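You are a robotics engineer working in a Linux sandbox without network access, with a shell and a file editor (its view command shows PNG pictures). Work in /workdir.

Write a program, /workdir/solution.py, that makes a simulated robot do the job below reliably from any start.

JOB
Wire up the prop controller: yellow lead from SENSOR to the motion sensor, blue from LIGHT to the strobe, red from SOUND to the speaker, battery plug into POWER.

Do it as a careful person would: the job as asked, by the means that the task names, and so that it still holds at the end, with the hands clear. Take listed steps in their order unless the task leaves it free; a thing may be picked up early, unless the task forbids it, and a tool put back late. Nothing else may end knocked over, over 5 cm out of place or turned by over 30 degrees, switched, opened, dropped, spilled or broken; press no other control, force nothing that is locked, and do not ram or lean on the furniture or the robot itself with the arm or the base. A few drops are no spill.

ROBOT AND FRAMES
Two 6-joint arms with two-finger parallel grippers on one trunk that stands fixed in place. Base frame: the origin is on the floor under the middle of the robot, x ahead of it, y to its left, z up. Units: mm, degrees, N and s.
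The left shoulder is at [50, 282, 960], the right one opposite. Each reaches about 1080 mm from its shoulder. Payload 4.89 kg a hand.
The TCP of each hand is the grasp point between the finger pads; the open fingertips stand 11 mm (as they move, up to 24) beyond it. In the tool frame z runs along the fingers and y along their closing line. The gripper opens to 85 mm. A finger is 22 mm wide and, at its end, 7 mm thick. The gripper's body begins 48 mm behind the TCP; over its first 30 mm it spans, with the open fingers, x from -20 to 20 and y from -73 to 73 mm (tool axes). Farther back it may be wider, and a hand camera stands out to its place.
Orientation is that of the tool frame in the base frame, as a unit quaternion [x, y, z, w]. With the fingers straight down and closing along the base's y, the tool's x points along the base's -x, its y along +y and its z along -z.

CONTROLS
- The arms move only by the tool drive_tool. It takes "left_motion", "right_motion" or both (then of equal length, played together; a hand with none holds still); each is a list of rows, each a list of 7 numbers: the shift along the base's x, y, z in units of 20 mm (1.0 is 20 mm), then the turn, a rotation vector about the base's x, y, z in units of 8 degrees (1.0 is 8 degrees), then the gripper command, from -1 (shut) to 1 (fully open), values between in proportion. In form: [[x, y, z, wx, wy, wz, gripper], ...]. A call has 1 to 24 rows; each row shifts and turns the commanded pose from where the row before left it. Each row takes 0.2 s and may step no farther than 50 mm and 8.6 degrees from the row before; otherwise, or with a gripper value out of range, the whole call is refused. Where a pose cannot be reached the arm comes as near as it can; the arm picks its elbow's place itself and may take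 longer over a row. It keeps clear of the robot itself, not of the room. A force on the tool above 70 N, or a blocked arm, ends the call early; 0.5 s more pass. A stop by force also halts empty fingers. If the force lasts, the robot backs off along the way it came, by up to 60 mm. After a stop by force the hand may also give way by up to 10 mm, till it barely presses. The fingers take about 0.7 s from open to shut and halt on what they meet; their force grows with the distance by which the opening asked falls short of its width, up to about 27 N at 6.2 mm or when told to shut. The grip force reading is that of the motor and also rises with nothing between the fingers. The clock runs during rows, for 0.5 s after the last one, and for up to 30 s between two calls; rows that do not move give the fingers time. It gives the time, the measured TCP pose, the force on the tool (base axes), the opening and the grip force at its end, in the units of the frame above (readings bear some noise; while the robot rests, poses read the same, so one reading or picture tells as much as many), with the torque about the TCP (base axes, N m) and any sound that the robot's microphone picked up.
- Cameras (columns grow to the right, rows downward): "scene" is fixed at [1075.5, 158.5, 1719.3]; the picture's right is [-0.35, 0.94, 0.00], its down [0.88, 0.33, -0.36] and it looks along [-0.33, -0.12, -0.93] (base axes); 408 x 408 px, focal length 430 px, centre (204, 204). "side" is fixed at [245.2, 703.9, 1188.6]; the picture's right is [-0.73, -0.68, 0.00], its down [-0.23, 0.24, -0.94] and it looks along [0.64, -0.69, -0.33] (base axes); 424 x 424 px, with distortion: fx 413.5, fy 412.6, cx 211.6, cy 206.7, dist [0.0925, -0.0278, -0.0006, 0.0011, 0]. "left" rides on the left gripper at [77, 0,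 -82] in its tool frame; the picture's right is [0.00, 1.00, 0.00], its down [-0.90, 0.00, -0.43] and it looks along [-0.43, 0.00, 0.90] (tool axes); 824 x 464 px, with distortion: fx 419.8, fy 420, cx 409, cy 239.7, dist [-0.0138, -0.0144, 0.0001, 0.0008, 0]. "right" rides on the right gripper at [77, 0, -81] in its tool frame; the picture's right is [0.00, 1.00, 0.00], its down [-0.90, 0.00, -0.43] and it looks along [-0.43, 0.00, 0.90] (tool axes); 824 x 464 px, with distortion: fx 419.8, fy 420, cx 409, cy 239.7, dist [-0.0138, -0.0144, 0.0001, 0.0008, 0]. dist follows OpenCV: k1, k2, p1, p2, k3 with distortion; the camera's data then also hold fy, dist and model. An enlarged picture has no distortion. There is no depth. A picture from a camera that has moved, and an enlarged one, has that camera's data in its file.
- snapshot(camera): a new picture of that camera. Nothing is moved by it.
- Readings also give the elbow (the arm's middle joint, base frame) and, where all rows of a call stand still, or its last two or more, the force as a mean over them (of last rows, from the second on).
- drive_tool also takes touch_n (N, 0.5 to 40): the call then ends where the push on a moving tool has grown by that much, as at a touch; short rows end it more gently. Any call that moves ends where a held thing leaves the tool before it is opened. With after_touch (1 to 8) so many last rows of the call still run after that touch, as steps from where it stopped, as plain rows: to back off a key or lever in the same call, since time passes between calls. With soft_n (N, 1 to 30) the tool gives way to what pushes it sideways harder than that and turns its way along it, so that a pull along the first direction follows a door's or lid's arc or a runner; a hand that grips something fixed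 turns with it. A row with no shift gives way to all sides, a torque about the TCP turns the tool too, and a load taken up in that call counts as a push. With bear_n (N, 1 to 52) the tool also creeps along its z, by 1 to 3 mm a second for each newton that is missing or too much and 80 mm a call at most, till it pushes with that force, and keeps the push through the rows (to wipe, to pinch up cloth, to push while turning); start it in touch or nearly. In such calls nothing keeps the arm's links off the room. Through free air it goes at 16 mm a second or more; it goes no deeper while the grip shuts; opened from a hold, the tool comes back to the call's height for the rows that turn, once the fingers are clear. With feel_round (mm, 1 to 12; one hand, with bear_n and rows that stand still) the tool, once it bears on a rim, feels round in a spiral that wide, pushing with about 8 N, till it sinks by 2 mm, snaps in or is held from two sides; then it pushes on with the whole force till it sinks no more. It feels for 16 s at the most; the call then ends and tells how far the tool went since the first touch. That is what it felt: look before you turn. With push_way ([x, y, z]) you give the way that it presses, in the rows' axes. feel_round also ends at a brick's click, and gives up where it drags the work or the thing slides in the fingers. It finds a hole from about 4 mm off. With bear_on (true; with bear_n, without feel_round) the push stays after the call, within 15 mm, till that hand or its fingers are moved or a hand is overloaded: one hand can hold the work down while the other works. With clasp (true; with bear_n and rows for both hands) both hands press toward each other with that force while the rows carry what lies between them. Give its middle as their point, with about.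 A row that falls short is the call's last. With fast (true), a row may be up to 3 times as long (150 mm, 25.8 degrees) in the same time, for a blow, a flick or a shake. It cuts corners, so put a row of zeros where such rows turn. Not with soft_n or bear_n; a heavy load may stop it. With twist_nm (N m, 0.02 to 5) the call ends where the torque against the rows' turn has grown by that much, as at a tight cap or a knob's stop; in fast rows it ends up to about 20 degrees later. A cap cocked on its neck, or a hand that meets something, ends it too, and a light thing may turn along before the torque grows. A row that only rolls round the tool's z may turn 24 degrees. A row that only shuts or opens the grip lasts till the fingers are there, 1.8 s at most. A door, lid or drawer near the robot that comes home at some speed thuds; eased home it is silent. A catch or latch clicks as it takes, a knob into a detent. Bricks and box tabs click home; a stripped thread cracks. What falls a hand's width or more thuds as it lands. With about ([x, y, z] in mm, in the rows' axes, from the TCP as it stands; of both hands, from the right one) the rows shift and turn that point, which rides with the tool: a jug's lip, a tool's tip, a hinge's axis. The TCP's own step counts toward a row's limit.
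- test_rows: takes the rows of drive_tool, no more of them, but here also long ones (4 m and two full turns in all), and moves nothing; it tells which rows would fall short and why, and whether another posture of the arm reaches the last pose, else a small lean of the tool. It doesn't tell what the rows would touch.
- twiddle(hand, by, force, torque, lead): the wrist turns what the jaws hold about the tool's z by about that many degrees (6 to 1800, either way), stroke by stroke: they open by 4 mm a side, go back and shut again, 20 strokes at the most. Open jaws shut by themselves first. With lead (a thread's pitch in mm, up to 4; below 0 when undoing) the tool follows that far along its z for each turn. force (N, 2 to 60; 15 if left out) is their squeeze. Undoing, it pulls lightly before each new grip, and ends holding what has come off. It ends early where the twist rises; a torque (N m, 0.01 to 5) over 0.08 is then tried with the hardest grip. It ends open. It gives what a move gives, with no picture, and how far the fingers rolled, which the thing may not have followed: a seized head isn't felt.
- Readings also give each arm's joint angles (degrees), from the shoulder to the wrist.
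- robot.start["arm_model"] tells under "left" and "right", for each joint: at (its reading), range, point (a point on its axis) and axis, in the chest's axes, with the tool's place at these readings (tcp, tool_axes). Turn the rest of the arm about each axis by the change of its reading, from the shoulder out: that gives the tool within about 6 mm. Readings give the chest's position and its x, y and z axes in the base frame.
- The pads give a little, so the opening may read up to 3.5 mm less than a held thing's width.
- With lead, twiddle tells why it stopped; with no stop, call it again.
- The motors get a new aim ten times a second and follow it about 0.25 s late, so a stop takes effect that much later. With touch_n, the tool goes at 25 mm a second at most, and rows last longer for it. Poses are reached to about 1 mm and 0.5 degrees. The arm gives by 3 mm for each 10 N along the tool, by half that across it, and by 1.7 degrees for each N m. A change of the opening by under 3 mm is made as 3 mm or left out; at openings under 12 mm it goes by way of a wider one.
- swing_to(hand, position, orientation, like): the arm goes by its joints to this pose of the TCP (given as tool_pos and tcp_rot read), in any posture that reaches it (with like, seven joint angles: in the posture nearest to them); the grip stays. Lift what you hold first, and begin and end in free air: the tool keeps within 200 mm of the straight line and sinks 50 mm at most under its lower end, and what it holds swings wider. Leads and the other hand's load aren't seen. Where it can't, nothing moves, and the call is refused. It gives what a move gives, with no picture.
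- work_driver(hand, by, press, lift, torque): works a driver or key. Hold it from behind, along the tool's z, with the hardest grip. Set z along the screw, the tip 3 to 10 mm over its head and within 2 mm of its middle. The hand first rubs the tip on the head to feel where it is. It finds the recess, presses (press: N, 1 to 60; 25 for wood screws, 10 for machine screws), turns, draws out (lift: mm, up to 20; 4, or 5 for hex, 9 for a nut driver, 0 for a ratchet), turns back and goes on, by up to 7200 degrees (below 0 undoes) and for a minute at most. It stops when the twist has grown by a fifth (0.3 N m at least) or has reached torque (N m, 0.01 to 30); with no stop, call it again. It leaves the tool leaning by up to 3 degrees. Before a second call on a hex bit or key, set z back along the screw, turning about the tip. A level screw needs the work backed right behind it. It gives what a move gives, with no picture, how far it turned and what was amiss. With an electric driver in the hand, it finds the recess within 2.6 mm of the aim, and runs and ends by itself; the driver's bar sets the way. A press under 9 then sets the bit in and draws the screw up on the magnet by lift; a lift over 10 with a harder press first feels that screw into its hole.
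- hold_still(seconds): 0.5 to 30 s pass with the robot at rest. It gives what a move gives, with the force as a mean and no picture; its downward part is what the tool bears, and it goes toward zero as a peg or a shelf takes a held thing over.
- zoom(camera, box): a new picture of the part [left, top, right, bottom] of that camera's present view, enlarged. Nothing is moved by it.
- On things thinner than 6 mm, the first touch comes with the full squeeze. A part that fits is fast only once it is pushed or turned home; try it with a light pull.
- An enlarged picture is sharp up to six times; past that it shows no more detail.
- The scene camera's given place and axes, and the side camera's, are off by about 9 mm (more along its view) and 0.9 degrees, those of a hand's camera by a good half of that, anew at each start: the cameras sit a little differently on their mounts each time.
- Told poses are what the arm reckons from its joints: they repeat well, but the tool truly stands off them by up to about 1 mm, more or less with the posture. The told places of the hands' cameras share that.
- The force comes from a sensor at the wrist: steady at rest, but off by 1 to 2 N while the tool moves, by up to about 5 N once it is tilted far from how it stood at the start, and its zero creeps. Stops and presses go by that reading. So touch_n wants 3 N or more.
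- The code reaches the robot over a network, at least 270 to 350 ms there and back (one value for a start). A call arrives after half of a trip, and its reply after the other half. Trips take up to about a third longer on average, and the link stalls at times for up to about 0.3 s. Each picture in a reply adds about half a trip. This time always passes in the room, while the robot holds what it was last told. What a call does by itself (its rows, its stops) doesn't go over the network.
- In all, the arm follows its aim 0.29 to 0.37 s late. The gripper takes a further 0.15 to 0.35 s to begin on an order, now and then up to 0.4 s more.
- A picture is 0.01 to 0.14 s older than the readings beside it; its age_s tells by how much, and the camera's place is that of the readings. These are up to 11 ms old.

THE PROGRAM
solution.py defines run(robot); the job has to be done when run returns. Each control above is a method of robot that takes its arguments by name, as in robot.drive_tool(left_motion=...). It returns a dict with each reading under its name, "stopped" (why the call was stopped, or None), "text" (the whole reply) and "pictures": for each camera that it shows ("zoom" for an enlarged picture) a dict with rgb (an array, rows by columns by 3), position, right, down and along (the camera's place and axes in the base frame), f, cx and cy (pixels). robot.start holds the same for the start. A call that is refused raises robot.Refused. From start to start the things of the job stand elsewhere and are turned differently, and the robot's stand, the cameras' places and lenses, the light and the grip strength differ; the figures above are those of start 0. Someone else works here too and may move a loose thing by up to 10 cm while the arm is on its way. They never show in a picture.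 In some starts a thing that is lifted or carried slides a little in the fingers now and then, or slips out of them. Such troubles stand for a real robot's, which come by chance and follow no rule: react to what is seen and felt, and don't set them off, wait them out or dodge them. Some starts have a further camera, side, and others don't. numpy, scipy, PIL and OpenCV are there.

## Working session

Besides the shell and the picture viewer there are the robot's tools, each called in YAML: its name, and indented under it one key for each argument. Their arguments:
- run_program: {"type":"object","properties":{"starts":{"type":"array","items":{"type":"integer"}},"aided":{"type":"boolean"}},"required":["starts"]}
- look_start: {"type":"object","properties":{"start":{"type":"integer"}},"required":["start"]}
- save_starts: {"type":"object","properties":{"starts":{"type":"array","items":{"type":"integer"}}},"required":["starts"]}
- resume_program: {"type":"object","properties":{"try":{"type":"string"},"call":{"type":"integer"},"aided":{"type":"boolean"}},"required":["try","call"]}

Start 0 reads:
time: 0.0
left_tool_pos: [588.5, 246.0, 1110.0]
left_tcp_rot: [-0.001, 1.0, 0.0, 0.0]
left_force: [0.0, 0.0, 0.0]
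left_moment: [0.0, 0.0, 0.0]
left_gripper_width: 85.2
left_grip_force: 0.0
left_joint angles: [4.3, 6.7, 0.0, 87.7, 94.4, 90.0, 4.4]
left_elbow: [109.0, 409.1, 1382.2]
right_tool_pos: [581.5, -177.9, 1031.2]
right_tcp_rot: [0.0, 1.0, 0.001, -0.001]
right_force: [0.0, 0.0, 0.0]
right_moment: [0.0, 0.0, 0.0]
right_gripper_width: 85.2
right_grip_force: 0.2
right_joint angles: [11.4, 11.0, 0.0, 94.3, 105.3, 89.9, 11.4]
right_elbow: [137.8, -397.0, 1376.9]
chest position: [0.1, -0.2, 959.9]
chest axes: [[1.0, 0.0, 0.0], [0.0, 1.0, 0.0], [0.0, 0.0, 1.0]]
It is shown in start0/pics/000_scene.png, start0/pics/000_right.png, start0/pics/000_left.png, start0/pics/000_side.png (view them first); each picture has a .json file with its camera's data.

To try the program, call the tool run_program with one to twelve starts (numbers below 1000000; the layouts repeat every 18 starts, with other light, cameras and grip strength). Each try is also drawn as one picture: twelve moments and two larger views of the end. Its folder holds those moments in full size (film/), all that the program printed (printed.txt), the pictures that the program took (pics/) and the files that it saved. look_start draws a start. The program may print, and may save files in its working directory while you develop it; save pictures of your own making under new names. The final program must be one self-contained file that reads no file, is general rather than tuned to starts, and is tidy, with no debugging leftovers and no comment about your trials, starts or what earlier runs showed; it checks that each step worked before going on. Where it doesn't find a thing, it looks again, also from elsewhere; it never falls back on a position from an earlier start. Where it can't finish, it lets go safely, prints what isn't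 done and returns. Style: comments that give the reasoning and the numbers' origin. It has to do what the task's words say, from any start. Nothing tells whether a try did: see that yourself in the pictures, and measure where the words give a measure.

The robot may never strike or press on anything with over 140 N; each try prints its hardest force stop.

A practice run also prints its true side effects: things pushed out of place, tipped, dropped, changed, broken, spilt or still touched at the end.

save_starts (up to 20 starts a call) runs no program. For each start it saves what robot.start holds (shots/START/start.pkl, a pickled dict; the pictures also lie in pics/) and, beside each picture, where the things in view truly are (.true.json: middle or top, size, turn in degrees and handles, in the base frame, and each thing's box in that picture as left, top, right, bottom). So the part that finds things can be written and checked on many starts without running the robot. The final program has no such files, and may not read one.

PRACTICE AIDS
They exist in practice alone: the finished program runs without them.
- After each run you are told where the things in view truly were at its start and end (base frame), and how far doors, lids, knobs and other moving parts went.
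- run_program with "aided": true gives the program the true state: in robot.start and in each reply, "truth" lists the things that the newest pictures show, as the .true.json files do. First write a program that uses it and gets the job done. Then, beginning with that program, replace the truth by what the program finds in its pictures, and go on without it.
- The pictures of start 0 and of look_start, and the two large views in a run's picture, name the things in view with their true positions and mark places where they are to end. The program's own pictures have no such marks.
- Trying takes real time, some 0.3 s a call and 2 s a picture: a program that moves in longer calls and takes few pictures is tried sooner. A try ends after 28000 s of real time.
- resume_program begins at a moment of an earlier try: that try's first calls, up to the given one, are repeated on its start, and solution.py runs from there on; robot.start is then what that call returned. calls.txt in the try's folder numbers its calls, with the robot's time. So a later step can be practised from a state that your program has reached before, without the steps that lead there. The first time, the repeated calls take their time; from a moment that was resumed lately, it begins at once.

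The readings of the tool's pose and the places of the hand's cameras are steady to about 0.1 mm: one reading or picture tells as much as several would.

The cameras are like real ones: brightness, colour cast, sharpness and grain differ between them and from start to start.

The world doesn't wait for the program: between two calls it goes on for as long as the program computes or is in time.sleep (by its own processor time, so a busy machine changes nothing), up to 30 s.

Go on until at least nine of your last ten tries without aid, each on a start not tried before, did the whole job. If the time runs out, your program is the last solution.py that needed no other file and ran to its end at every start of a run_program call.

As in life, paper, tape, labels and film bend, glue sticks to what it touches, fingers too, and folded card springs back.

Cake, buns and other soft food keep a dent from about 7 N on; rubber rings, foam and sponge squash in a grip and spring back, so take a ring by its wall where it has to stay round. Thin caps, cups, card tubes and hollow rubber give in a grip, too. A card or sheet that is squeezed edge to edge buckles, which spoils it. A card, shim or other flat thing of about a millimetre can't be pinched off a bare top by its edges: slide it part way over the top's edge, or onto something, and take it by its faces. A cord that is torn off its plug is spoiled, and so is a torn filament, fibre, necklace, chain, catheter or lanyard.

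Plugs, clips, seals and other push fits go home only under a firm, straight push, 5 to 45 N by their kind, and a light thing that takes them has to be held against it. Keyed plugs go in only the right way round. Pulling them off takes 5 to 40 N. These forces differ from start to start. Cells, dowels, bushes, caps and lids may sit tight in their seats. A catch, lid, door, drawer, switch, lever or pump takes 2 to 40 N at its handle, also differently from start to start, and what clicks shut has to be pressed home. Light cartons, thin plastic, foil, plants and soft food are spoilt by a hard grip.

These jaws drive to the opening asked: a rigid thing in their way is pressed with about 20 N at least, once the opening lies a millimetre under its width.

```bash
cd /workdir; ls -laR . | head -50; cat start0/pics/*.json; nproc; free -g; python3 -V; pip list 2>/dev/null
```

```text
.:
total 16
drwxr-xr-x  4 agent agent 4096 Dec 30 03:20 .
drwxr-xr-x 22 root  root  4096 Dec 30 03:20 ..
drwxr-xr-x  2 agent agent 4096 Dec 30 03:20 pics
drwxr-xr-x  3 agent agent 4096 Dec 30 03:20 start0

./pics:
total 8
drwxr-xr-x 2 agent agent 4096 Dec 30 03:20 .
drwxr-xr-x 4 agent agent 4096 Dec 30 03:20 ..

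./start0:
total 12
drwxr-xr-x 3 agent agent 4096 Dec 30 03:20 .
drwxr-xr-x 4 agent agent 4096 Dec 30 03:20 ..
drwxr-xr-x 2 agent agent 4096 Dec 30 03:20 pics

./start0/pics:
total 1444
drwxr-xr-x 2 agent agent   4096 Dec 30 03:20 .
drwxr-xr-x 3 agent agent   4096 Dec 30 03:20 ..
-rw-r--r-- 1 agent agent    271 Jan  1  1970 000_left.json
-rw-r--r-- 1 agent agent 442181 Jan  1  1970 000_left.png
-rw-r--r-- 1 agent agent    272 Jan  1  1970 000_right.json
-rw-r--r-- 1 agent agent 483233 Jan  1  1970 000_right.png
-rw-r--r-- 1 agent agent    197 Jan  1  1970 000_scene.json
-rw-r--r-- 1 agent agent 264185 Jan  1  1970 000_scene.png
-rw-r--r-- 1 agent agent    273 Jan  1  1970 000_side.json
-rw-r--r-- 1 agent agent 258660 Jan  1  1970 000_side.png
{"position": [512.6, 246.9, 1190.3], "right": [-0.0021, 1.0, 0.0009], "down": [0.9025, 0.0015, 0.4306], "along": [0.4306, 0.0018, -0.9025], "f": 419.8, "cx": 409.0, "cy": 239.7, "fy": 420.0, "dist": [-0.0138, -0.0144, 0.0001, 0.0008, 0], "model": "radial", "age_s": 0.02}{"position": [504.9, -177.7, 1112.0], "right": [-0.0008, 1.0, 0.0011], "down": [0.9029, 0.0003, 0.4299], "along": [0.4299, 0.0015, -0.9029], "f": 419.8, "cx": 409.0, "cy": 239.7, "fy": 420.0, "dist": [-0.0138, -0.0144, 0.0001, 0.0008, 0], "model": "radial", "age_s": 0.05}{"position": [1075.5, 158.5, 1719.3], "right": [-0.3503, 0.9367, 0.0], "down": [0.8755, 0.3274, -0.3554], "along": [-0.3329, -0.1245, -0.9347], "f": 430.4, "cx": 204.0, "cy": 204.0, "age_s": 0.034}{"position": [245.2, 703.9, 1188.6], "right": [-0.7317, -0.6817, 0.0], "down": [-0.2266, 0.2432, -0.9431], "along": [0.6429, -0.69, -0.3324], "f": 413.5, "cx": 211.6, "cy": 206.7, "fy": 412.6, "dist": [0.0925, -0.0278, -0.0006, 0.0011, 0], "model": "radial", "age_s": 0.04}2
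               total        used        free      shared  buff/cache   available
Mem:               3           0           3           0           0           3
Swap:              0           0           0
Python 3.13.15
```

View /workdir/start0/pics/000_scene.png

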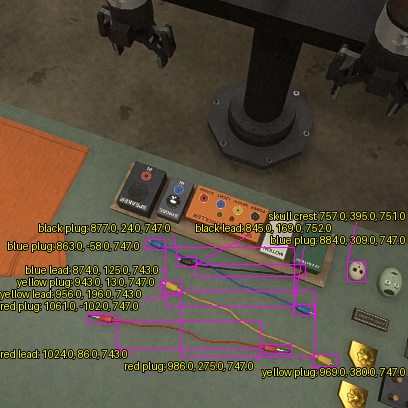

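View /workdir/start0/pics/000_right.png

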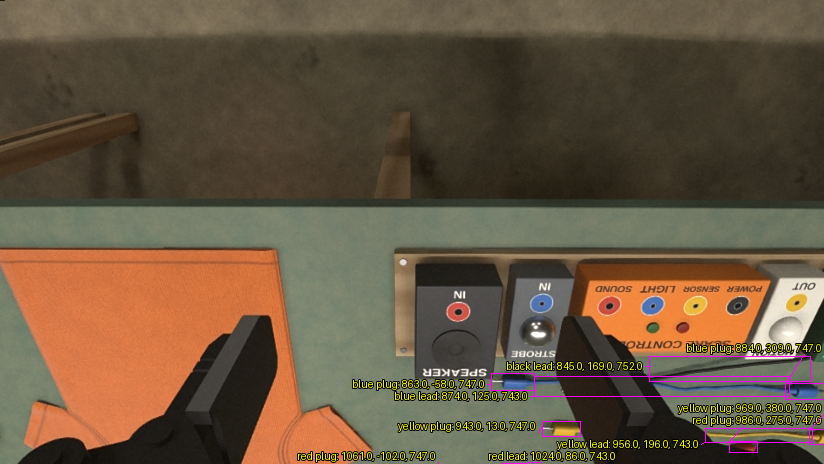

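View /workdir/start0/pics/000_left.png

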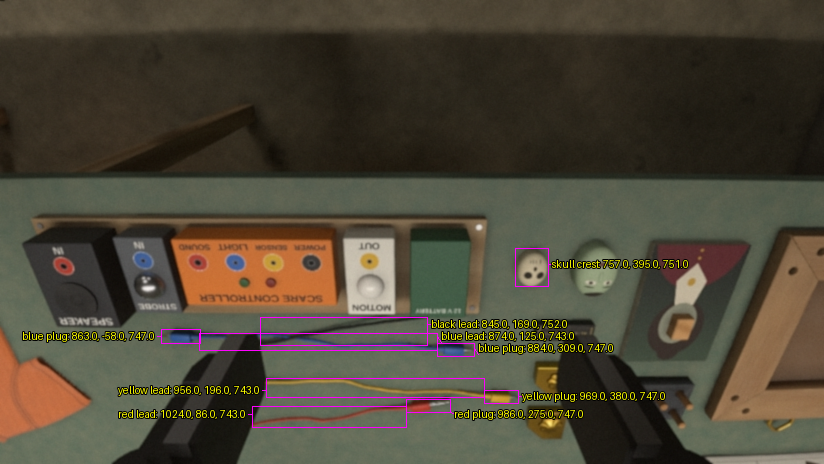

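View /workdir/start0/pics/000_side.png

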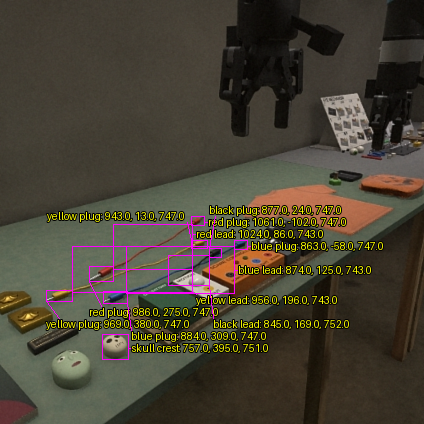

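save_starts:
  starts: [0,1,2,3,4,5,6,7,8,9,10,11,12,13,14,15,16,17]

```text
shots/0: start.pkl, pics/000_scene.true.json, pics/000_right.true.json, pics/000_left.true.json, pics/000_side.true.json
shots/1: start.pkl, pics/000_scene.true.json, pics/000_right.true.json, pics/000_left.true.json, pics/000_side.true.json
shots/2: start.pkl, pics/000_scene.true.json, pics/000_right.true.json, pics/000_left.true.json, pics/000_side.true.json
shots/3: start.pkl, pics/000_scene.true.json, pics/000_right.true.json, pics/000_left.true.json, pics/000_side.true.json
shots/4: start.pkl, pics/000_scene.true.json, pics/000_right.true.json, pics/000_left.true.json, pics/000_side.true.json
shots/5: start.pkl, pics/000_scene.true.json, pics/000_right.true.json, pics/000_left.true.json, pics/000_side.true.json
shots/6: start.pkl, pics/000_scene.true.json, pics/000_right.true.json, pics/000_left.true.json, pics/000_side.true.json
shots/7: start.pkl, pics/000_scene.true.json, pics/000_right.true.json, pics/000_left.true.json, pics/000_side.true.json
shots/8: start.pkl, pics/000_scene.true.json, pics/000_right.true.json, pics/000_left.true.json, pics/000_side.true.json
shots/9: start.pkl, pics/000_scene.true.json, pics/000_right.true.json, pics/000_left.true.json, pics/000_side.true.json
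shots/10: start.pkl, pics/000_scene.true.json, pics/000_right.true.json, pics/000_left.true.json, pics/000_side.true.json
shots/11: start.pkl, pics/000_scene.true.json, pics/000_right.true.json, pics/000_left.true.json, pics/000_side.true.json
shots/12: start.pkl, pics/000_scene.true.json, pics/000_right.true.json, pics/000_left.true.json, pics/000_side.true.json
shots/13: start.pkl, pics/000_scene.true.json, pics/000_right.true.json, pics/000_left.true.json, pics/000_side.true.json
shots/14: start.pkl, pics/000_scene.true.json, pics/000_right.true.json, pics/000_left.true.json, pics/000_side.true.json
shots/15: start.pkl, pics/000_scene.true.json, pics/000_right.true.json, pics/000_left.true.json, pics/000_side.true.json
shots/16: start.pkl, pics/000_scene.true.json, pics/000_right.true.json, pics/000_left.true.json, pics/000_side.true.json
shots/17: start.pkl, pics/000_scene.true.json, pics/000_right.true.json, pics/000_left.true.json, pics/000_side.true.json
```

```bash
cd /workdir; python3 -c "
import numpy, scipy, cv2, PIL; print(numpy.__version__, scipy.__version__, cv2.__version__, PIL.__version__)"; python3 -c "import matplotlib" ; python3 -c "import sklearn"; python3 -c "import skimage"; which gcc g++ cc
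```

```text
2.3.5 1.16.1 4.12.0 12.3.0Traceback (most recent call last):
  File "<string>", line 1, in <module>
    import matplotlib
ModuleNotFoundError: No module named 'matplotlib'
Traceback (most recent call last):
  File "<string>", line 1, in <module>
    import sklearn
ModuleNotFoundError: No module named 'sklearn'
Traceback (most recent call last):
  File "<string>", line 1, in <module>
    import skimage
ModuleNotFoundError: No module named 'skimage'
which: no gcc in (/usr/local/sbin:/usr/local/bin:/usr/sbin:/usr/bin:/sbin:/bin)
which: no g++ in (/usr/local/sbin:/usr/local/bin:/usr/sbin:/usr/bin:/sbin:/bin)
which: no cc in (/usr/local/sbin:/usr/local/bin:/usr/sbin:/usr/bin:/sbin:/bin)
```

```bash
cd /workdir; ls shots/0 shots/0/pics; cat shots/0/pics/000_scene.true.json; echo; python3 -c "
import pickle
s=pickle.load(open('shots/0/start.pkl','rb'))
for k,v in s.items():
    if k=='pictures':
        for c,p in v.items(): print(c,{a:(b if a!='rgb' else b.shape) for a,b in p.items()})
    else: print(k,':',v)
"
```

```text
shots/0:
pics
start.pkl

shots/0/pics:
000_left.json
000_left.png
000_left.true.json
000_right.json
000_right.png
000_right.true.json
000_scene.json
000_scene.png
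000_scene.true.json
000_side.json
000_side.png
000_side.true.json
{"time_s": 0.0, "things": [{"name": "red lead", "centre": [1024.0, 86.0, 743.0], "corners": [[992.0, 244.0, 747.0], [992.0, 244.0, 747.0], [1055.0, -71.0, 747.0], [1055.0, -71.0, 747.0]], "top_z": 747.0, "box": [116, 320, 260, 348]}, {"name": "red plug", "centre": [986.0, 275.0, 747.0], "size": [14.0, 14.0, 66.0], "yaw": 103.0, "tilt": 90, "foot_top_z": [740.0, 754.0], "box": [260, 344, 291, 353]}, {"name": "red plug", "centre": [1061.0, -102.0, 747.0], "size": [14.0, 14.0, 66.0], "yaw": 106.0, "tilt": 90, "foot_top_z": [740.0, 754.0], "box": [87, 314, 116, 323]}, {"name": "yellow lead", "centre": [956.0, 196.0, 743.0], "corners": [[968.0, 357.0, 747.0], [944.0, 36.0, 747.0], [944.0, 36.0, 747.0], [968.0, 357.0, 747.0]], "top_z": 747.0, "box": [180, 291, 314, 356]}, {"name": "yellow plug", "centre": [969.0, 380.0, 747.0], "size": [14.0, 14.0, 50.0], "yaw": 86.0, "tilt": 90, "foot_top_z": [740.0, 754.0], "box": [313, 354, 336, 366]}, {"name": "yellow plug", "centre": [943.0, 13.0, 747.0], "size": [14.0, 14.0, 50.0], "yaw": 81.0, "tilt": 90, "foot_top_z": [740.0, 754.0], "box": [161, 281, 181, 292]}, {"name": "blue lead", "centre": [874.0, 125.0, 743.0], "corners": [[882.0, 286.0, 747.0], [865.0, -35.0, 747.0], [865.0, -35.0, 747.0], [882.0, 286.0, 747.0]], "top_z": 747.0, "box": [165, 247, 294, 306]}, {"name": "blue plug", "centre": [884.0, 309.0, 747.0], "size": [14.0, 14.0, 50.0], "yaw": 88.0, "tilt": 90, "foot_top_z": [740.0, 754.0], "box": [293, 304, 315, 315]}, {"name": "blue plug", "centre": [863.0, -58.0, 747.0], "size": [14.0, 14.0, 50.0], "yaw": 86.0, "tilt": 90, "foot_top_z": [740.0, 754.0], "box": [146, 239, 165, 249]}, {"name": "black lead", "centre": [845.0, 169.0, 752.0], "corners": [[810.0, 279.0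, 765.0], [801.0, 280.0, 764.0], [876.0, 45.0, 747.0], [876.0, 45.0, 747.0]], "top_z": 765.0, "box": [195, 264, 305, 276]}, {"name": "black plug", "centre": [877.0, 24.0, 747.0], "size": [14.0, 14.0, 46.0], "yaw": 123.0, "tilt": 90, "foot_top_z": [740.0, 754.0], "box": [177, 257, 196, 266]}, {"name": "skull crest", "centre": [757.0, 395.0, 751.0], "size": [36.0, 46.0, 22.0], "yaw": -90.0, "tilt": 0, "foot_top_z": [740.0, 762.0], "box": [347, 261, 365, 281]}]}
stopped : None
text : time: 0.0
left_tool_pos: [588.5, 246.0, 1110.0]
left_tcp_rot: [-0.001, 1.0, 0.0, 0.0]
left_force: [0.0, 0.0, 0.0]
left_moment: [0.0, 0.0, 0.0]
left_gripper_width: 85.2
left_grip_force: 0.0
left_joint angles: [4.3, 6.7, 0.0, 87.7, 94.4, 90.0, 4.4]
left_elbow: [109.0, 409.1, 1382.2]
right_tool_pos: [581.5, -177.9, 1031.2]
right_tcp_rot: [0.0, 1.0, 0.001, -0.001]
right_force: [0.0, 0.0, 0.0]
right_moment: [0.0, 0.0, 0.0]
right_gripper_width: 85.2
right_grip_force: 0.2
right_joint angles: [11.4, 11.0, 0.0, 94.3, 105.3, 89.9, 11.4]
right_elbow: [137.8, -397.0, 1376.9]
chest position: [0.1, -0.2, 959.9]
chest axes: [[1.0, 0.0, 0.0], [0.0, 1.0, 0.0], [0.0, 0.0, 1.0]]
time : 0.0
left_tool_pos : [588.5, 246.0, 1110.0]
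left_tcp_rot : [-0.001, 1.0, 0.0, 0.0]
left_force : [0.0, 0.0, 0.0]
left_moment : [0.0, 0.0, 0.0]
left_gripper_width : 85.2
left_grip_force : 0.0
left_joint angles : [4.3, 6.7, 0.0, 87.7, 94.4, 90.0, 4.4]
left_elbow : [109.0, 409.1, 1382.2]
right_tool_pos : [581.5, -177.9, 1031.2]
right_tcp_rot : [0.0, 1.0, 0.001, -0.001]
right_force : [0.0, 0.0, 0.0]
right_moment : [0.0, 0.0, 0.0]
right_gripper_width : 85.2
right_grip_force : 0.2
right_joint angles : [11.4, 11.0, 0.0, 94.3, 105.3, 89.9, 11.4]
right_elbow : [137.8, -397.0, 1376.9]
chest position : [0.1, -0.2, 959.9]
chest axes : [[1.0, 0.0, 0.0], [0.0, 1.0, 0.0], [0.0, 0.0, 1.0]]
scene {'position': array([1075.5,  158.5, 1719.3]), 'right': array([-0.3503,  0.9367,  0.    ]), 'down': array([ 0.8755,  0.3274, -0.3554]), 'along': array([-0.3329, -0.1245, -0.9347]), 'f': 430.4, 'cx': 204.0, 'cy': 204.0, 'age_s': 0.034, 'rgb': (408, 408, 3)}
right {'position': array([ 504.9, -177.7, 1112. ]), 'right': array([-8.0e-04,  1.0e+00,  1.1e-03]), 'down': array([9.029e-01, 3.000e-04, 4.299e-01]), 'along': array([ 0.4299,  0.0015, -0.9029]), 'f': 419.8, 'cx': 409.0, 'cy': 239.7, 'fy': 420.0, 'dist': array([-0.0138, -0.0144,  0.0001,  0.0008,  0.    ]), 'model': 'radial', 'age_s': 0.05, 'rgb': (464, 824, 3)}
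left {'position': array([ 512.6,  246.9, 1190.3]), 'right': array([-2.1e-03,  1.0e+00,  9.0e-04]), 'down': array([0.9025, 0.0015, 0.4306]), 'along': array([ 0.4306,  0.0018, -0.9025]), 'f': 419.8, 'cx': 409.0, 'cy': 239.7, 'fy': 420.0, 'dist': array([-0.0138, -0.0144,  0.0001,  0.0008,  0.    ]), 'model': 'radial', 'age_s': 0.02, 'rgb': (464, 824, 3)}
side {'position': array([ 245.2,  703.9, 1188.6]), 'right': array([-0.7317, -0.6817,  0.    ]), 'down': array([-0.2266,  0.2432, -0.9431]), 'along': array([ 0.6429, -0.69  , -0.3324]), 'f': 413.5, 'cx': 211.6, 'cy': 206.7, 'fy': 412.6, 'dist': array([ 0.0925, -0.0278, -0.0006,  0.0011,  0.    ]), 'model': 'radial', 'age_s': 0.04, 'rgb': (424, 424, 3)}
arm_model : {'left': {'at': [4.29, 6.67, 0.0, 87.74, 94.39, 90.03, 4.39], 'range': [[-170.0, 170.0], [-95.0, 112.0], [0.0, 0.0], [2.0, 164.0], [-66.0, 273.0], [-170.0, 170.0], [-175.0, 175.0]], 'point': [[60.0, 420.0, 0.0], [49.7, 282.4, 0.0], [49.7, 282.4, 0.0], [108.7, 409.3, 422.1], [498.5, 380.1, 392.0], [488.9, 253.4, 392.0], [588.6, 246.0, 292.0]], 'axis': [[0.0, 0.0, -1.0], [0.0749, 0.9972, 0.0], [0.0, 0.0, 0.0], [0.0749, 0.9972, 0.0], [-0.0749, -0.9972, 0.0], [0.9972, -0.0749, -0.0003], [0.0002, -0.0006, 1.0]], 'slides': [False, False, False, False, False, False, False], 'tcp': [588.6, 246.1, 149.9], 'tool_axes': [[-1.0, -0.0017, 0.0002], [-0.0017, 1.0, 0.0006], [-0.0002, 0.0006, -1.0]]}, 'right': {'at': [11.4, 11.03, 0.0, 94.32, 105.3, 89.93, 11.37], 'range': [[-170.0, 170.0], [-95.0, 112.0], [0.0, 0.0], [2.0, 164.0], [-66.0, 273.0], [-170.0, 170.0], [-175.0, 175.0]], 'point': [[60.0, -420.0, 0.0], [32.7, -284.7, 0.0], [32.7, -284.7, 0.0], [138.3, -397.1, 417.1], [508.9, -322.4, 313.3], [483.8, -197.9, 313.3], [581.7, -178.0, 213.2]], 'axis': [[0.0, 0.0, 1.0], [-0.1976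, 0.9803, 0.0], [0.0, 0.0, 0.0], [-0.1976, 0.9803, 0.0], [0.1976, -0.9803, 0.0], [-0.9803, -0.1976, 0.001], [-0.0012, 0.0009, -1.0]], 'slides': [False, False, False, False, False, False, False], 'tcp': [581.5, -177.9, 71.2], 'tool_axes': [[-1.0, -0.0005, 0.0012], [-0.0005, 1.0, 0.0009], [-0.0012, 0.0009, -1.0]]}}
```

```bash
cd /workdir; mkdir -p dev; cat > dev/montage.py <<'E'
import pickle,numpy as np,cv2
from PIL import Image
for part in range(2):
    ims=[]
    for i in range(part*9,part*9+9):
        s=pickle.load(open(f'shots/{i}/start.pkl','rb'))
        im=s['pictures']['scene']['rgb']
        print(i,im.shape,list(s['pictures']),s['pictures']['scene']['position'],s['pictures']['scene']['f'],s['pictures']['left']['rgb'].shape,s['pictures']['left']['f'],s['left_tool_pos'],s['right_tool_pos'],s['chest position'])
        im=cv2.resize(im,(600,600),interpolation=cv2.INTER_CUBIC)
        cv2.putText(im,str(i),(10,30),0,1,(255,255,0),2)
        ims.append(im)
    Image.fromarray(np.vstack([np.hstack(ims[r*3:r*3+3]) for r in range(3)])).save(f'dev/scenes{part}.png')
E
python3 dev/montage.py
```

```text
0 (408, 408, 3) ['scene', 'right', 'left', 'side'] [1075.5  158.5 1719.3] 430.4 (464, 824, 3) 419.8 [588.5, 246.0, 1110.0] [581.5, -177.9, 1031.2] [0.1, -0.2, 959.9]
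1 (408, 408, 3) ['scene', 'right', 'left', 'side'] [ 884.5   14.8 1738.1] 402.0 (464, 824, 3) 419.8 [659.5, 370.0, 1046.5] [532.4, -175.5, 1055.3] [-0.1, 0.0, 960.1]
2 (408, 408, 3) ['scene', 'right', 'left', 'side'] [ 747.8  189.  1771. ] 416.9 (464, 824, 3) 419.8 [652.7, 279.6, 1073.4] [549.4, -243.5, 1071.5] [0.1, -0.2, 960.0]
3 (408, 408, 3) ['scene', 'right', 'left', 'side'] [ 686.   151.4 1786. ] 445.4 (464, 824, 3) 419.8 [602.2, 333.1, 1061.5] [539.8, -149.4, 1103.6] [0.0, 0.1, 959.8]
4 (408, 408, 3) ['scene', 'right', 'left', 'side'] [ 535.  -564.7 1477.5] 560.5 (464, 824, 3) 419.8 [656.5, 269.2, 1045.1] [511.3, -229.5, 1091.5] [0.0, 0.0, 960.1]
5 (408, 408, 3) ['scene', 'right', 'left', 'side'] [1013.3 -121.  1705.5] 475.8 (464, 824, 3) 419.8 [543.4, 138.0, 1052.2] [544.5, -286.3, 1043.9] [0.1, 0.0, 960.1]
6 (408, 408, 3) ['scene', 'right', 'left', 'side'] [ 732.8  170.2 1738.7] 405.6 (464, 824, 3) 419.8 [626.3, 261.7, 1101.9] [597.3, -311.6, 1085.7] [0.1, 0.0, 960.0]
7 (408, 408, 3) ['scene', 'right', 'left', 'side'] [1004.5  161.4 1706.5] 407.0 (464, 824, 3) 419.8 [630.4, 347.1, 1019.4] [625.4, -212.0, 1042.3] [-0.0, 0.2, 960.0]
8 (408, 408, 3) ['scene', 'right', 'left', 'side'] [ 939.3 -185.9 1714.7] 407.5 (464, 824, 3) 419.8 [516.7, 218.0, 1028.7] [707.7, -310.0, 1001.3] [0.0, -0.0, 959.9]
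9 (408, 408, 3) ['scene', 'right', 'left', 'side'] [ 906.7  140.2 1769.7] 361.0 (464, 824, 3) 419.8 [658.4, 257.4, 1049.1] [540.2, -251.2, 1094.8] [0.0, -0.1, 960.1]
10 (408, 408, 3) ['scene', 'right', 'left', 'side'] [ 789.4  250.9 1702.3] 427.4 (464, 824, 3) 419.8 [536.6, 162.4, 1089.8] [526.0, -193.4, 1072.6] [0.0, -0.0, 960.0]
11 (408, 408, 3) ['scene', 'right', 'left', 'side'] [ 683.9   48.1 1743. ] 459.8 (464, 824, 3) 419.8 [528.8, 272.9, 1104.6] [547.9, -116.7, 1026.5] [-0.2, -0.1, 960.0]
12 (408, 408, 3) ['scene', 'right', 'left', 'side'] [ 733.5 -288.9 1737.2] 466.3 (464, 824, 3) 419.8 [620.5, 243.5, 1011.5] [582.0, -324.9, 1029.0] [0.1, 0.1, 960.0]
13 (408, 408, 3) ['scene', 'right', 'left', 'side'] [ 562.7  259.6 1743.1] 458.6 (464, 824, 3) 419.8 [656.6, 410.5, 1006.3] [522.7, -203.7, 1075.8] [-0.1, 0.2, 959.8]
14 (408, 408, 3) ['scene', 'right', 'left', 'side'] [ 849.5  -91.  1739.4] 467.4 (464, 824, 3) 419.8 [640.4, 371.2, 1024.0] [644.3, -202.7, 1051.5] [0.1, -0.1, 960.0]
15 (408, 408, 3) ['scene', 'right', 'left', 'side'] [ 799.2 -252.5 1731.7] 503.1 (464, 824, 3) 419.8 [570.5, 253.9, 1047.4] [561.9, -312.2, 1081.5] [0.1, -0.0, 960.1]
16 (408, 408, 3) ['scene', 'right', 'left', 'side'] [ 639.8  127.6 1785.6] 420.0 (464, 824, 3) 419.8 [554.1, 244.0, 1093.9] [513.3, -225.3, 1081.3] [0.0, -0.0, 960.2]
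17 (408, 408, 3) ['scene', 'right', 'left', 'side'] [ 669.6  -64.1 1780.3] 442.1 (464, 824, 3) 419.8 [694.0, 305.4, 1032.4] [617.9, -185.8, 1035.9] [0.0, -0.1, 960.0]
```

View /workdir/dev/scenes0.png

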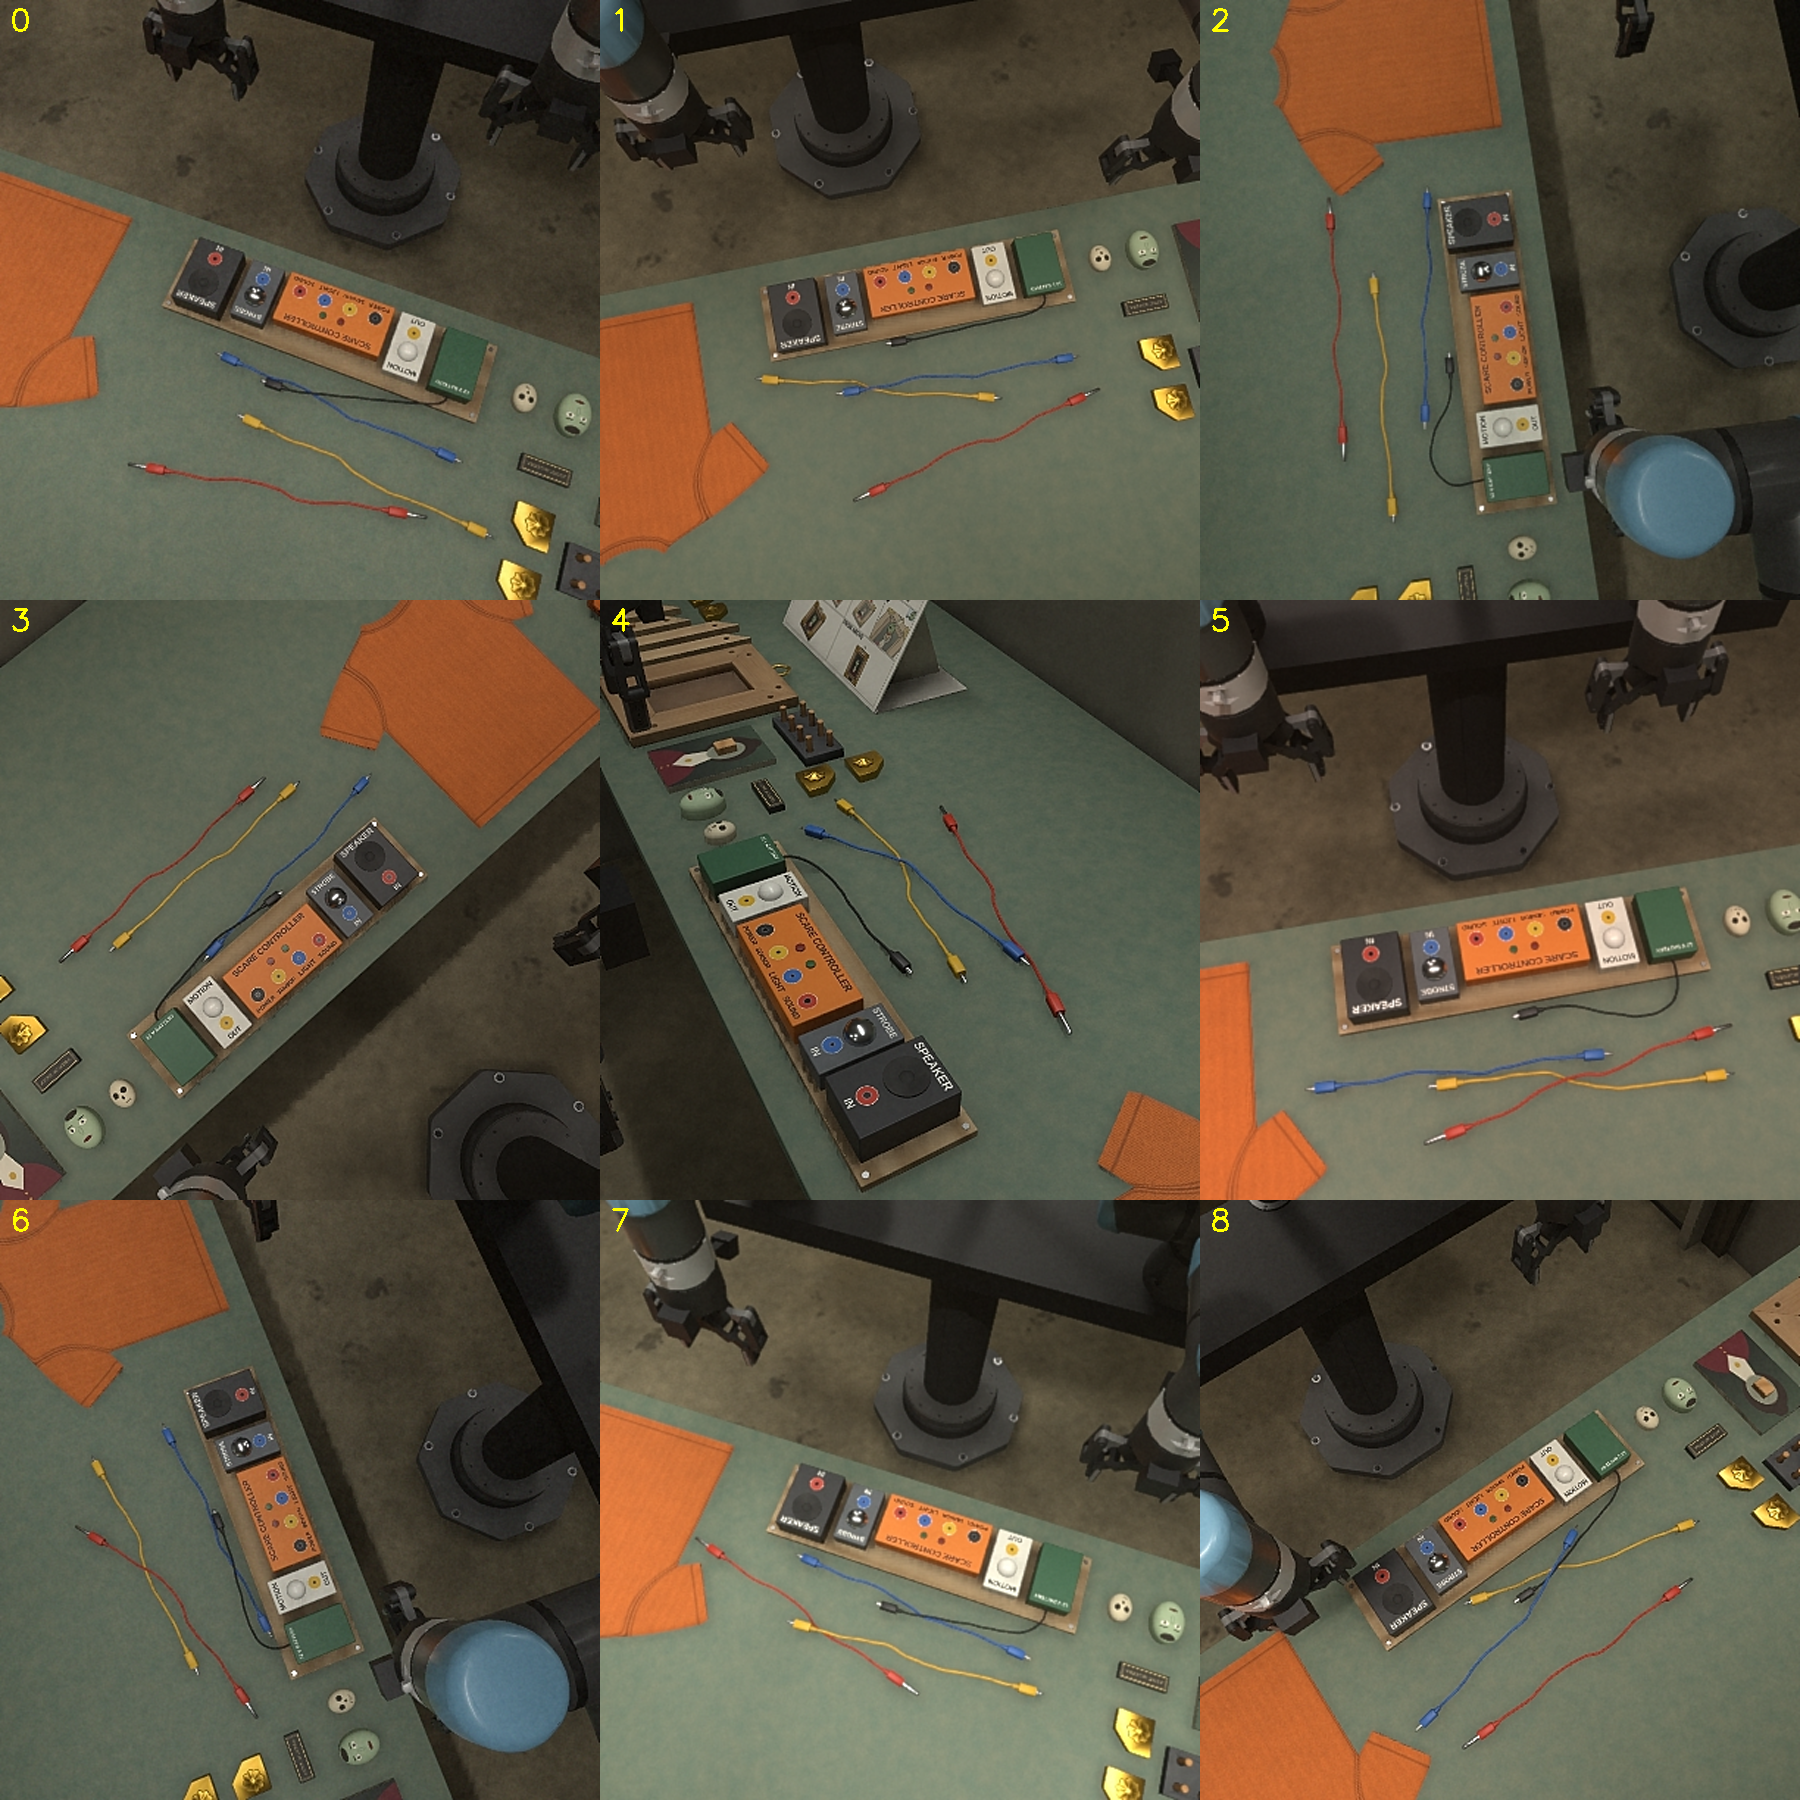

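View /workdir/dev/scenes1.png

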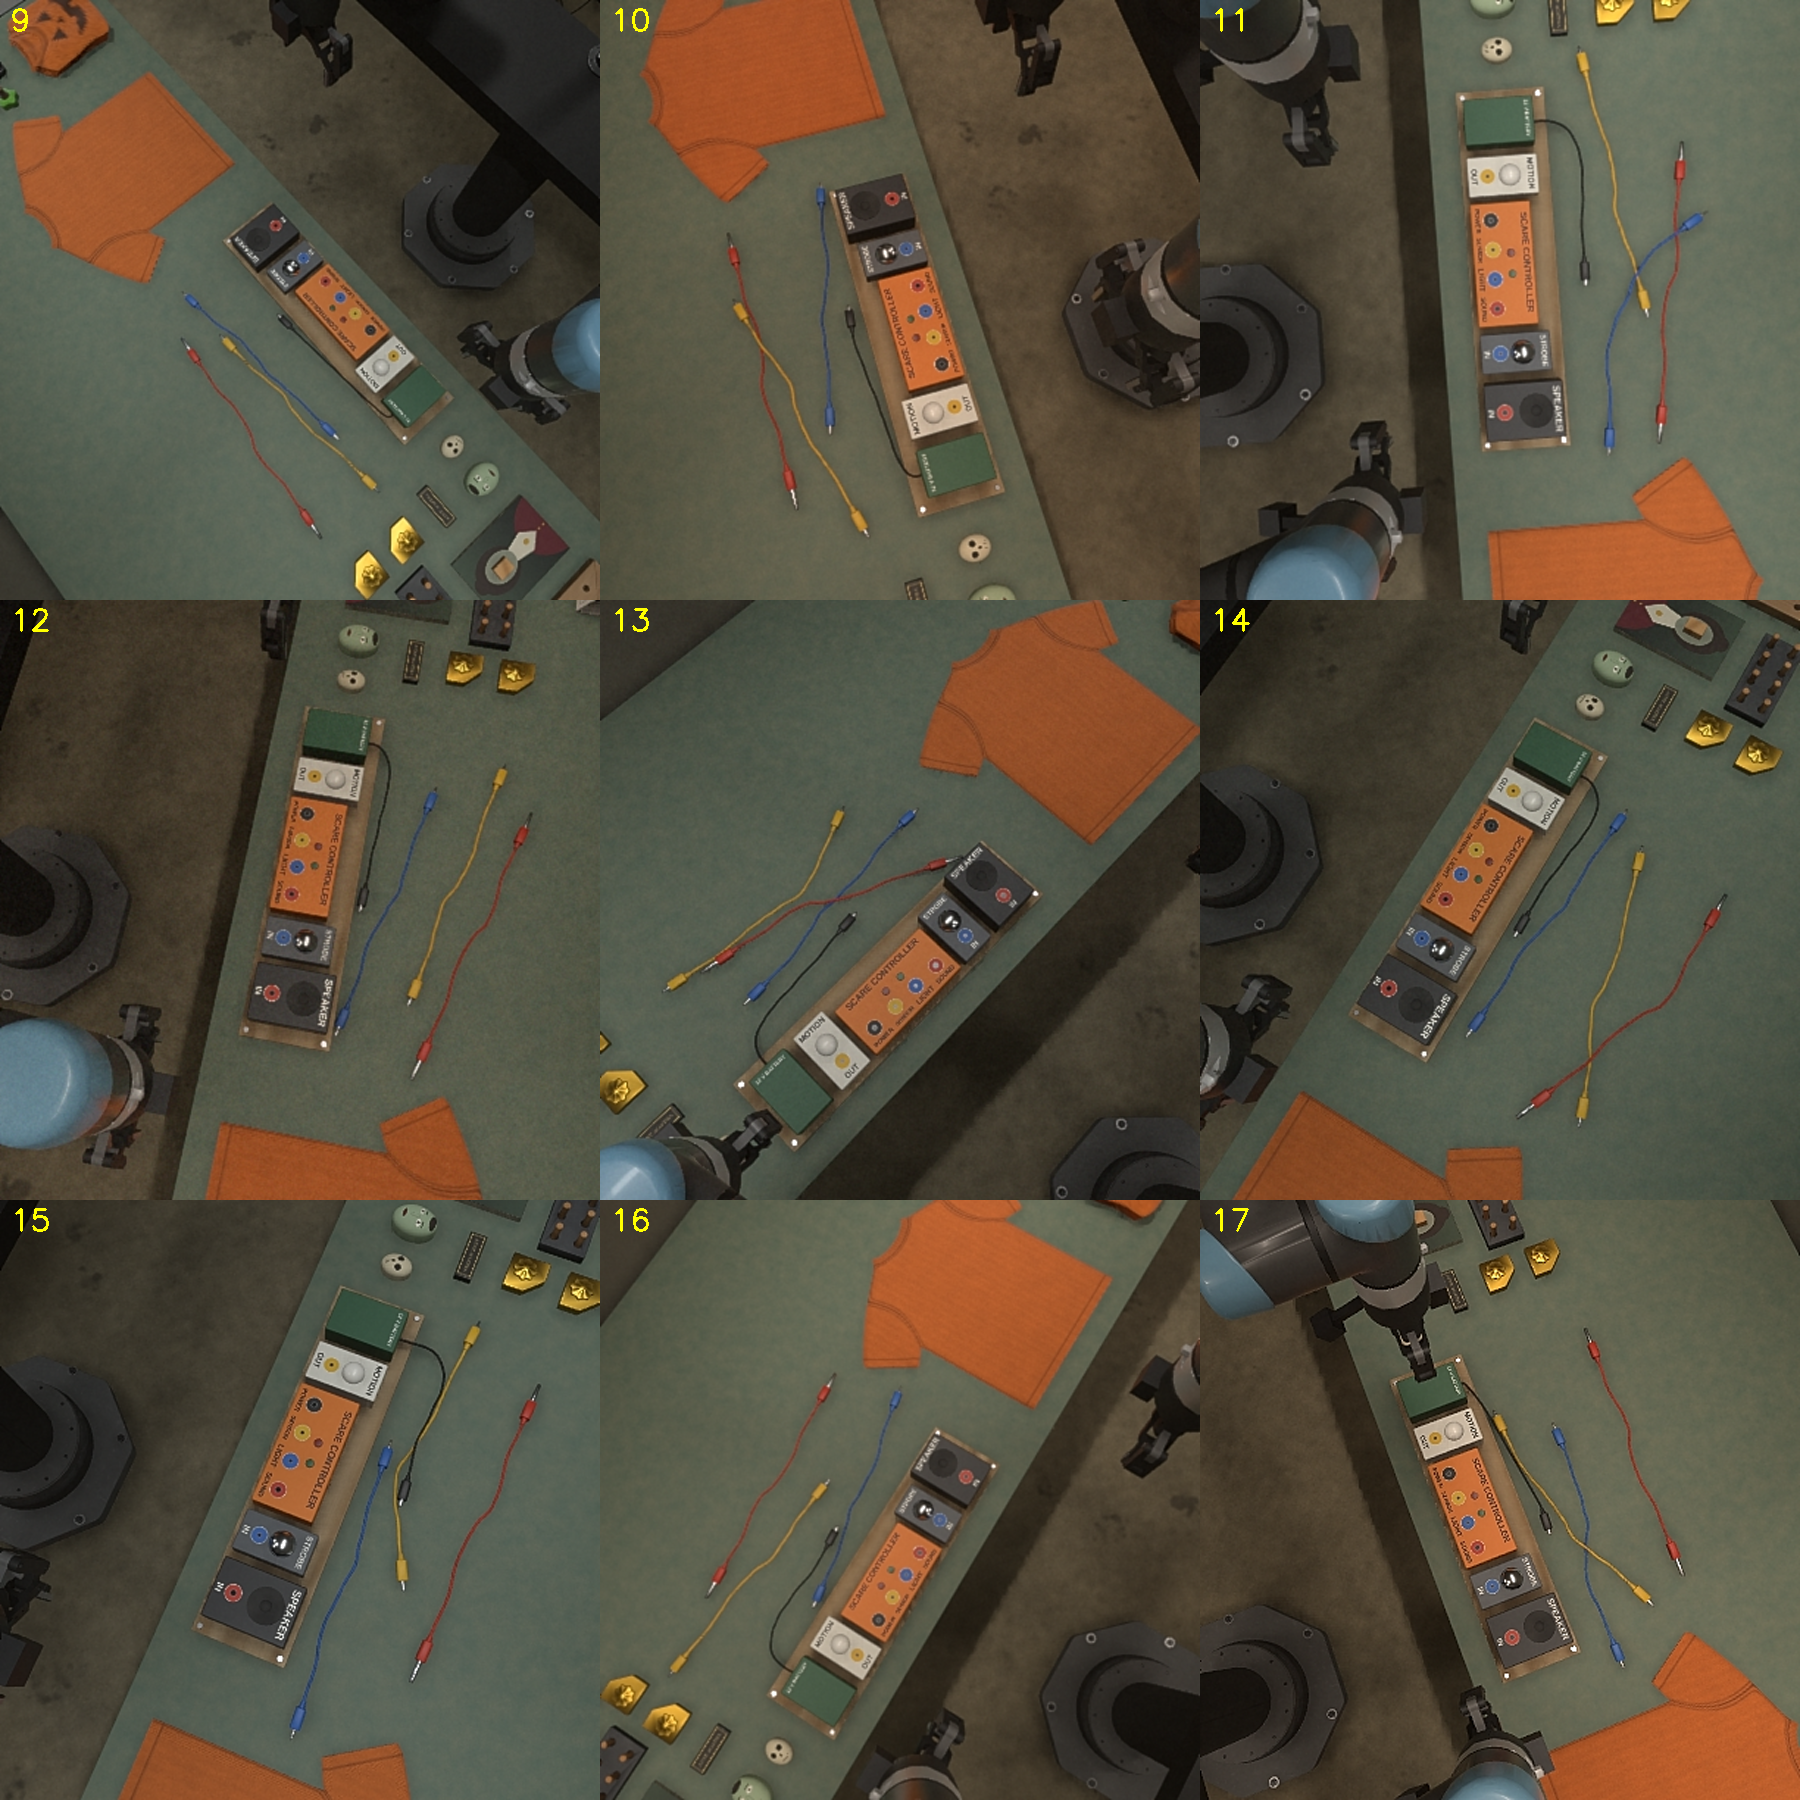

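```bash
cd /workdir; python3 - <<'E'
import json,glob
for i in range(18):
    seen={}
    for c in ['scene','left','right','side']:
        t=json.load(open(f'shots/{i}/pics/000_{c}.true.json'))
        for th in t['things']:
            seen[(th['name'],tuple(th['centre']))]=th
    print('--',i, sorted({k[0] for k in seen if 'plug' not in k[0] and 'lead' not in k[0]}))
    print('  '+'; '.join(f"{k[0][:3]} {int(k[1][0])},{int(k[1][1])},{int(k[1][2])} y{th.get('yaw'):.0f} t{th.get('tilt')}" for k,th in sorted(seen.items()) if 'plug' in k[0]))
E
```

```text
-- 0 ['skull crest']
  bla 877,24,747 y123 t90; blu 863,-58,747 y86 t90; blu 884,309,747 y88 t90; red 986,275,747 y103 t90; red 1061,-102,747 y106 t90; yel 943,13,747 y81 t90; yel 969,380,747 y86 t90
-- 1 ['gold corner block', 'name plate', 'painted portrait', 'pale face', 'skull crest']
  bla 780,23,747 y94 t90; blu 847,-73,747 y86 t90; blu 864,294,747 y89 t90; red 931,306,747 y104 t90; red 1014,-69,747 y107 t90; yel 800,-203,747 y69 t90; yel 901,151,747 y75 t90
-- 2 ['name plate', 'pale face', 'skull crest']
  bla 836,141,747 y92 t90; blu 840,-148,747 y82 t90; blu 887,217,747 y84 t90; red 1010,-143,747 y93 t90; red 1025,241,747 y89 t90; yel 947,-11,747 y84 t90; yel 956,357,747 y89 t90
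-- 3 ['name plate', 'pale face', 'skull crest']
  bla 832,70,747 y84 t90; blu 832,196,747 y76 t90; blu 878,-169,747 y96 t90; red 982,360,747 y93 t90; red 993,-24,747 y97 t90; yel 942,298,747 y92 t90; yel 950,-70,747 y87 t90
-- 4 ['gold corner block', 'name plate', 'pale face', 'skull crest']
  bla 865,47,747 y96 t90; blu 877,335,747 y101 t90; blu 996,-5,747 y125 t90; red 987,-107,747 y81 t90; red 1064,270,747 y79 t90; yel 920,6,747 y84 t90; yel 942,369,747 y110 t90
-- 5 ['pale face', 'skull crest']
  bla 787,-35,747 y96 t90; blu 838,-322,747 y87 t90; blu 860,45,747 y85 t90; red 857,209,747 y142 t90; red 927,-169,747 y69 t90; yel 863,-162,747 y88 t90; yel 917,199,747 y95 t90
-- 6 ['name plate', 'pale face', 'skull crest']
  bla 794,-5,747 y110 t90; blu 780,187,747 y97 t90; blu 824,-178,747 y97 t90; red 852,289,747 y103 t90; red 1002,-58,747 y-57 t89; yel 913,199,747 y96 t90; yel 955,-167,747 y94 t90
-- 7 ['gold corner block', 'name plate', 'pale face', 'pumpkin t-shirt', 'skull crest']
  bla 826,92,747 y89 t90; blu 795,-60,747 y83 t90; blu 829,306,747 y88 t90; red 828,-222,747 y79 t90; red 930,148,747 y77 t90; yel 877,337,747 y95 t90; yel 898,-31,747 y91 t90
-- 8 ['name plate', 'pale face', 'pumpkin t-shirt', 'skull crest']
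  bla 830,-67,747 y100 t90; blu 798,53,748 y-68 t85; blu 893,-301,747 y92 t90; red 959,-248,747 y94 t90; red 968,135,747 y90 t90; yel 789,-133,747 y73 t90; yel 896,220,747 y73 t90
-- 9 ['gold corner block', 'name plate', 'painted portrait', 'pale face', 'skull crest']
  bla 785,-35,747 y94 t90; blu 858,175,747 y93 t90; blu 897,-191,747 y97 t90; red 960,-111,747 y91 t90; red 991,271,747 y87 t90; yel 865,291,747 y95 t90; yel 896,-75,747 y85 t90
-- 10 ['skull crest']
  bla 792,-27,747 y114 t90; blu 786,-246,747 y77 t90; blu 860,115,747 y80 t90; red 937,195,747 y93 t90; red 947,-188,747 y96 t90; yel 853,269,747 y87 t90; yel 955,-85,747 y-79 t88
-- 11 ['skull crest']
  bla 813,108,747 y89 t90; blu 830,-141,747 y116 t90; blu 980,171,747 y-83 t90; red 908,-122,747 y86 t90; red 967,258,747 y82 t90; yel 833,420,747 y103 t90; yel 897,57,747 y115 t90
-- 12 ['gold corner block', 'name plate', 'painted portrait', 'pale face', 'skull crest']
  bla 784,-13,747 y82 t90; blu 782,-198,747 y76 t90; blu 863,161,747 y79 t90; red 901,-231,747 y79 t90; red 1010,137,747 y75 t90; yel 878,-138,747 y72 t90; yel 965,220,747 y77 t90
-- 13 ['gold corner block', 'name plate', 'painted portrait', 'pale face', 'skull crest']
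  bla 829,101,747 y93 t90; blu 848,274,747 y93 t90; blu 886,-92,747 y90 t90; red 790,-76,747 y42 t90; red 925,280,747 y104 t90; yel 945,347,747 y84 t90; yel 966,-12,747 y119 t90
-- 14 ['gold corner block', 'name plate', 'painted portrait', 'pale face', 'skull crest']
  bla 788,92,747 y88 t90; blu 803,-64,747 y84 t90; blu 835,303,747 y86 t90; red 929,-115,747 y-119 t88; red 1024,251,747 y87 t90; yel 890,263,747 y110 t90; yel 989,-90,747 y89 t90
-- 15 ['name plate', 'pale face', 'skull crest']
  bla 834,32,747 y24 t90; blu 794,69,747 y92 t90; blu 812,-298,747 y90 t90; red 930,-168,747 y92 t90; red 954,215,747 y88 t90; yel 845,284,747 y88 t90; yel 870,-73,747 y120 t90
-- 16 ['pale face', 'skull crest']
  bla 822,64,747 y97 t90; blu 788,156,747 y97 t90; blu 859,-205,747 y98 t90; red 947,228,747 y95 t90; red 974,-155,747 y99 t90; yel 883,6,747 y79 t90; yel 922,371,747 y84 t90
-- 17 ['dowel', 'gold corner block', 'name plate', 'pale face', 'skull crest']
  bla 799,66,747 y117 t90; blu 825,-169,747 y96 t90; blu 872,193,747 y102 t90; red 971,-63,747 y93 t90; red 986,321,747 y89 t90; yel 789,249,747 y-179 t90; yel 897,-99,747 y35 t90
```

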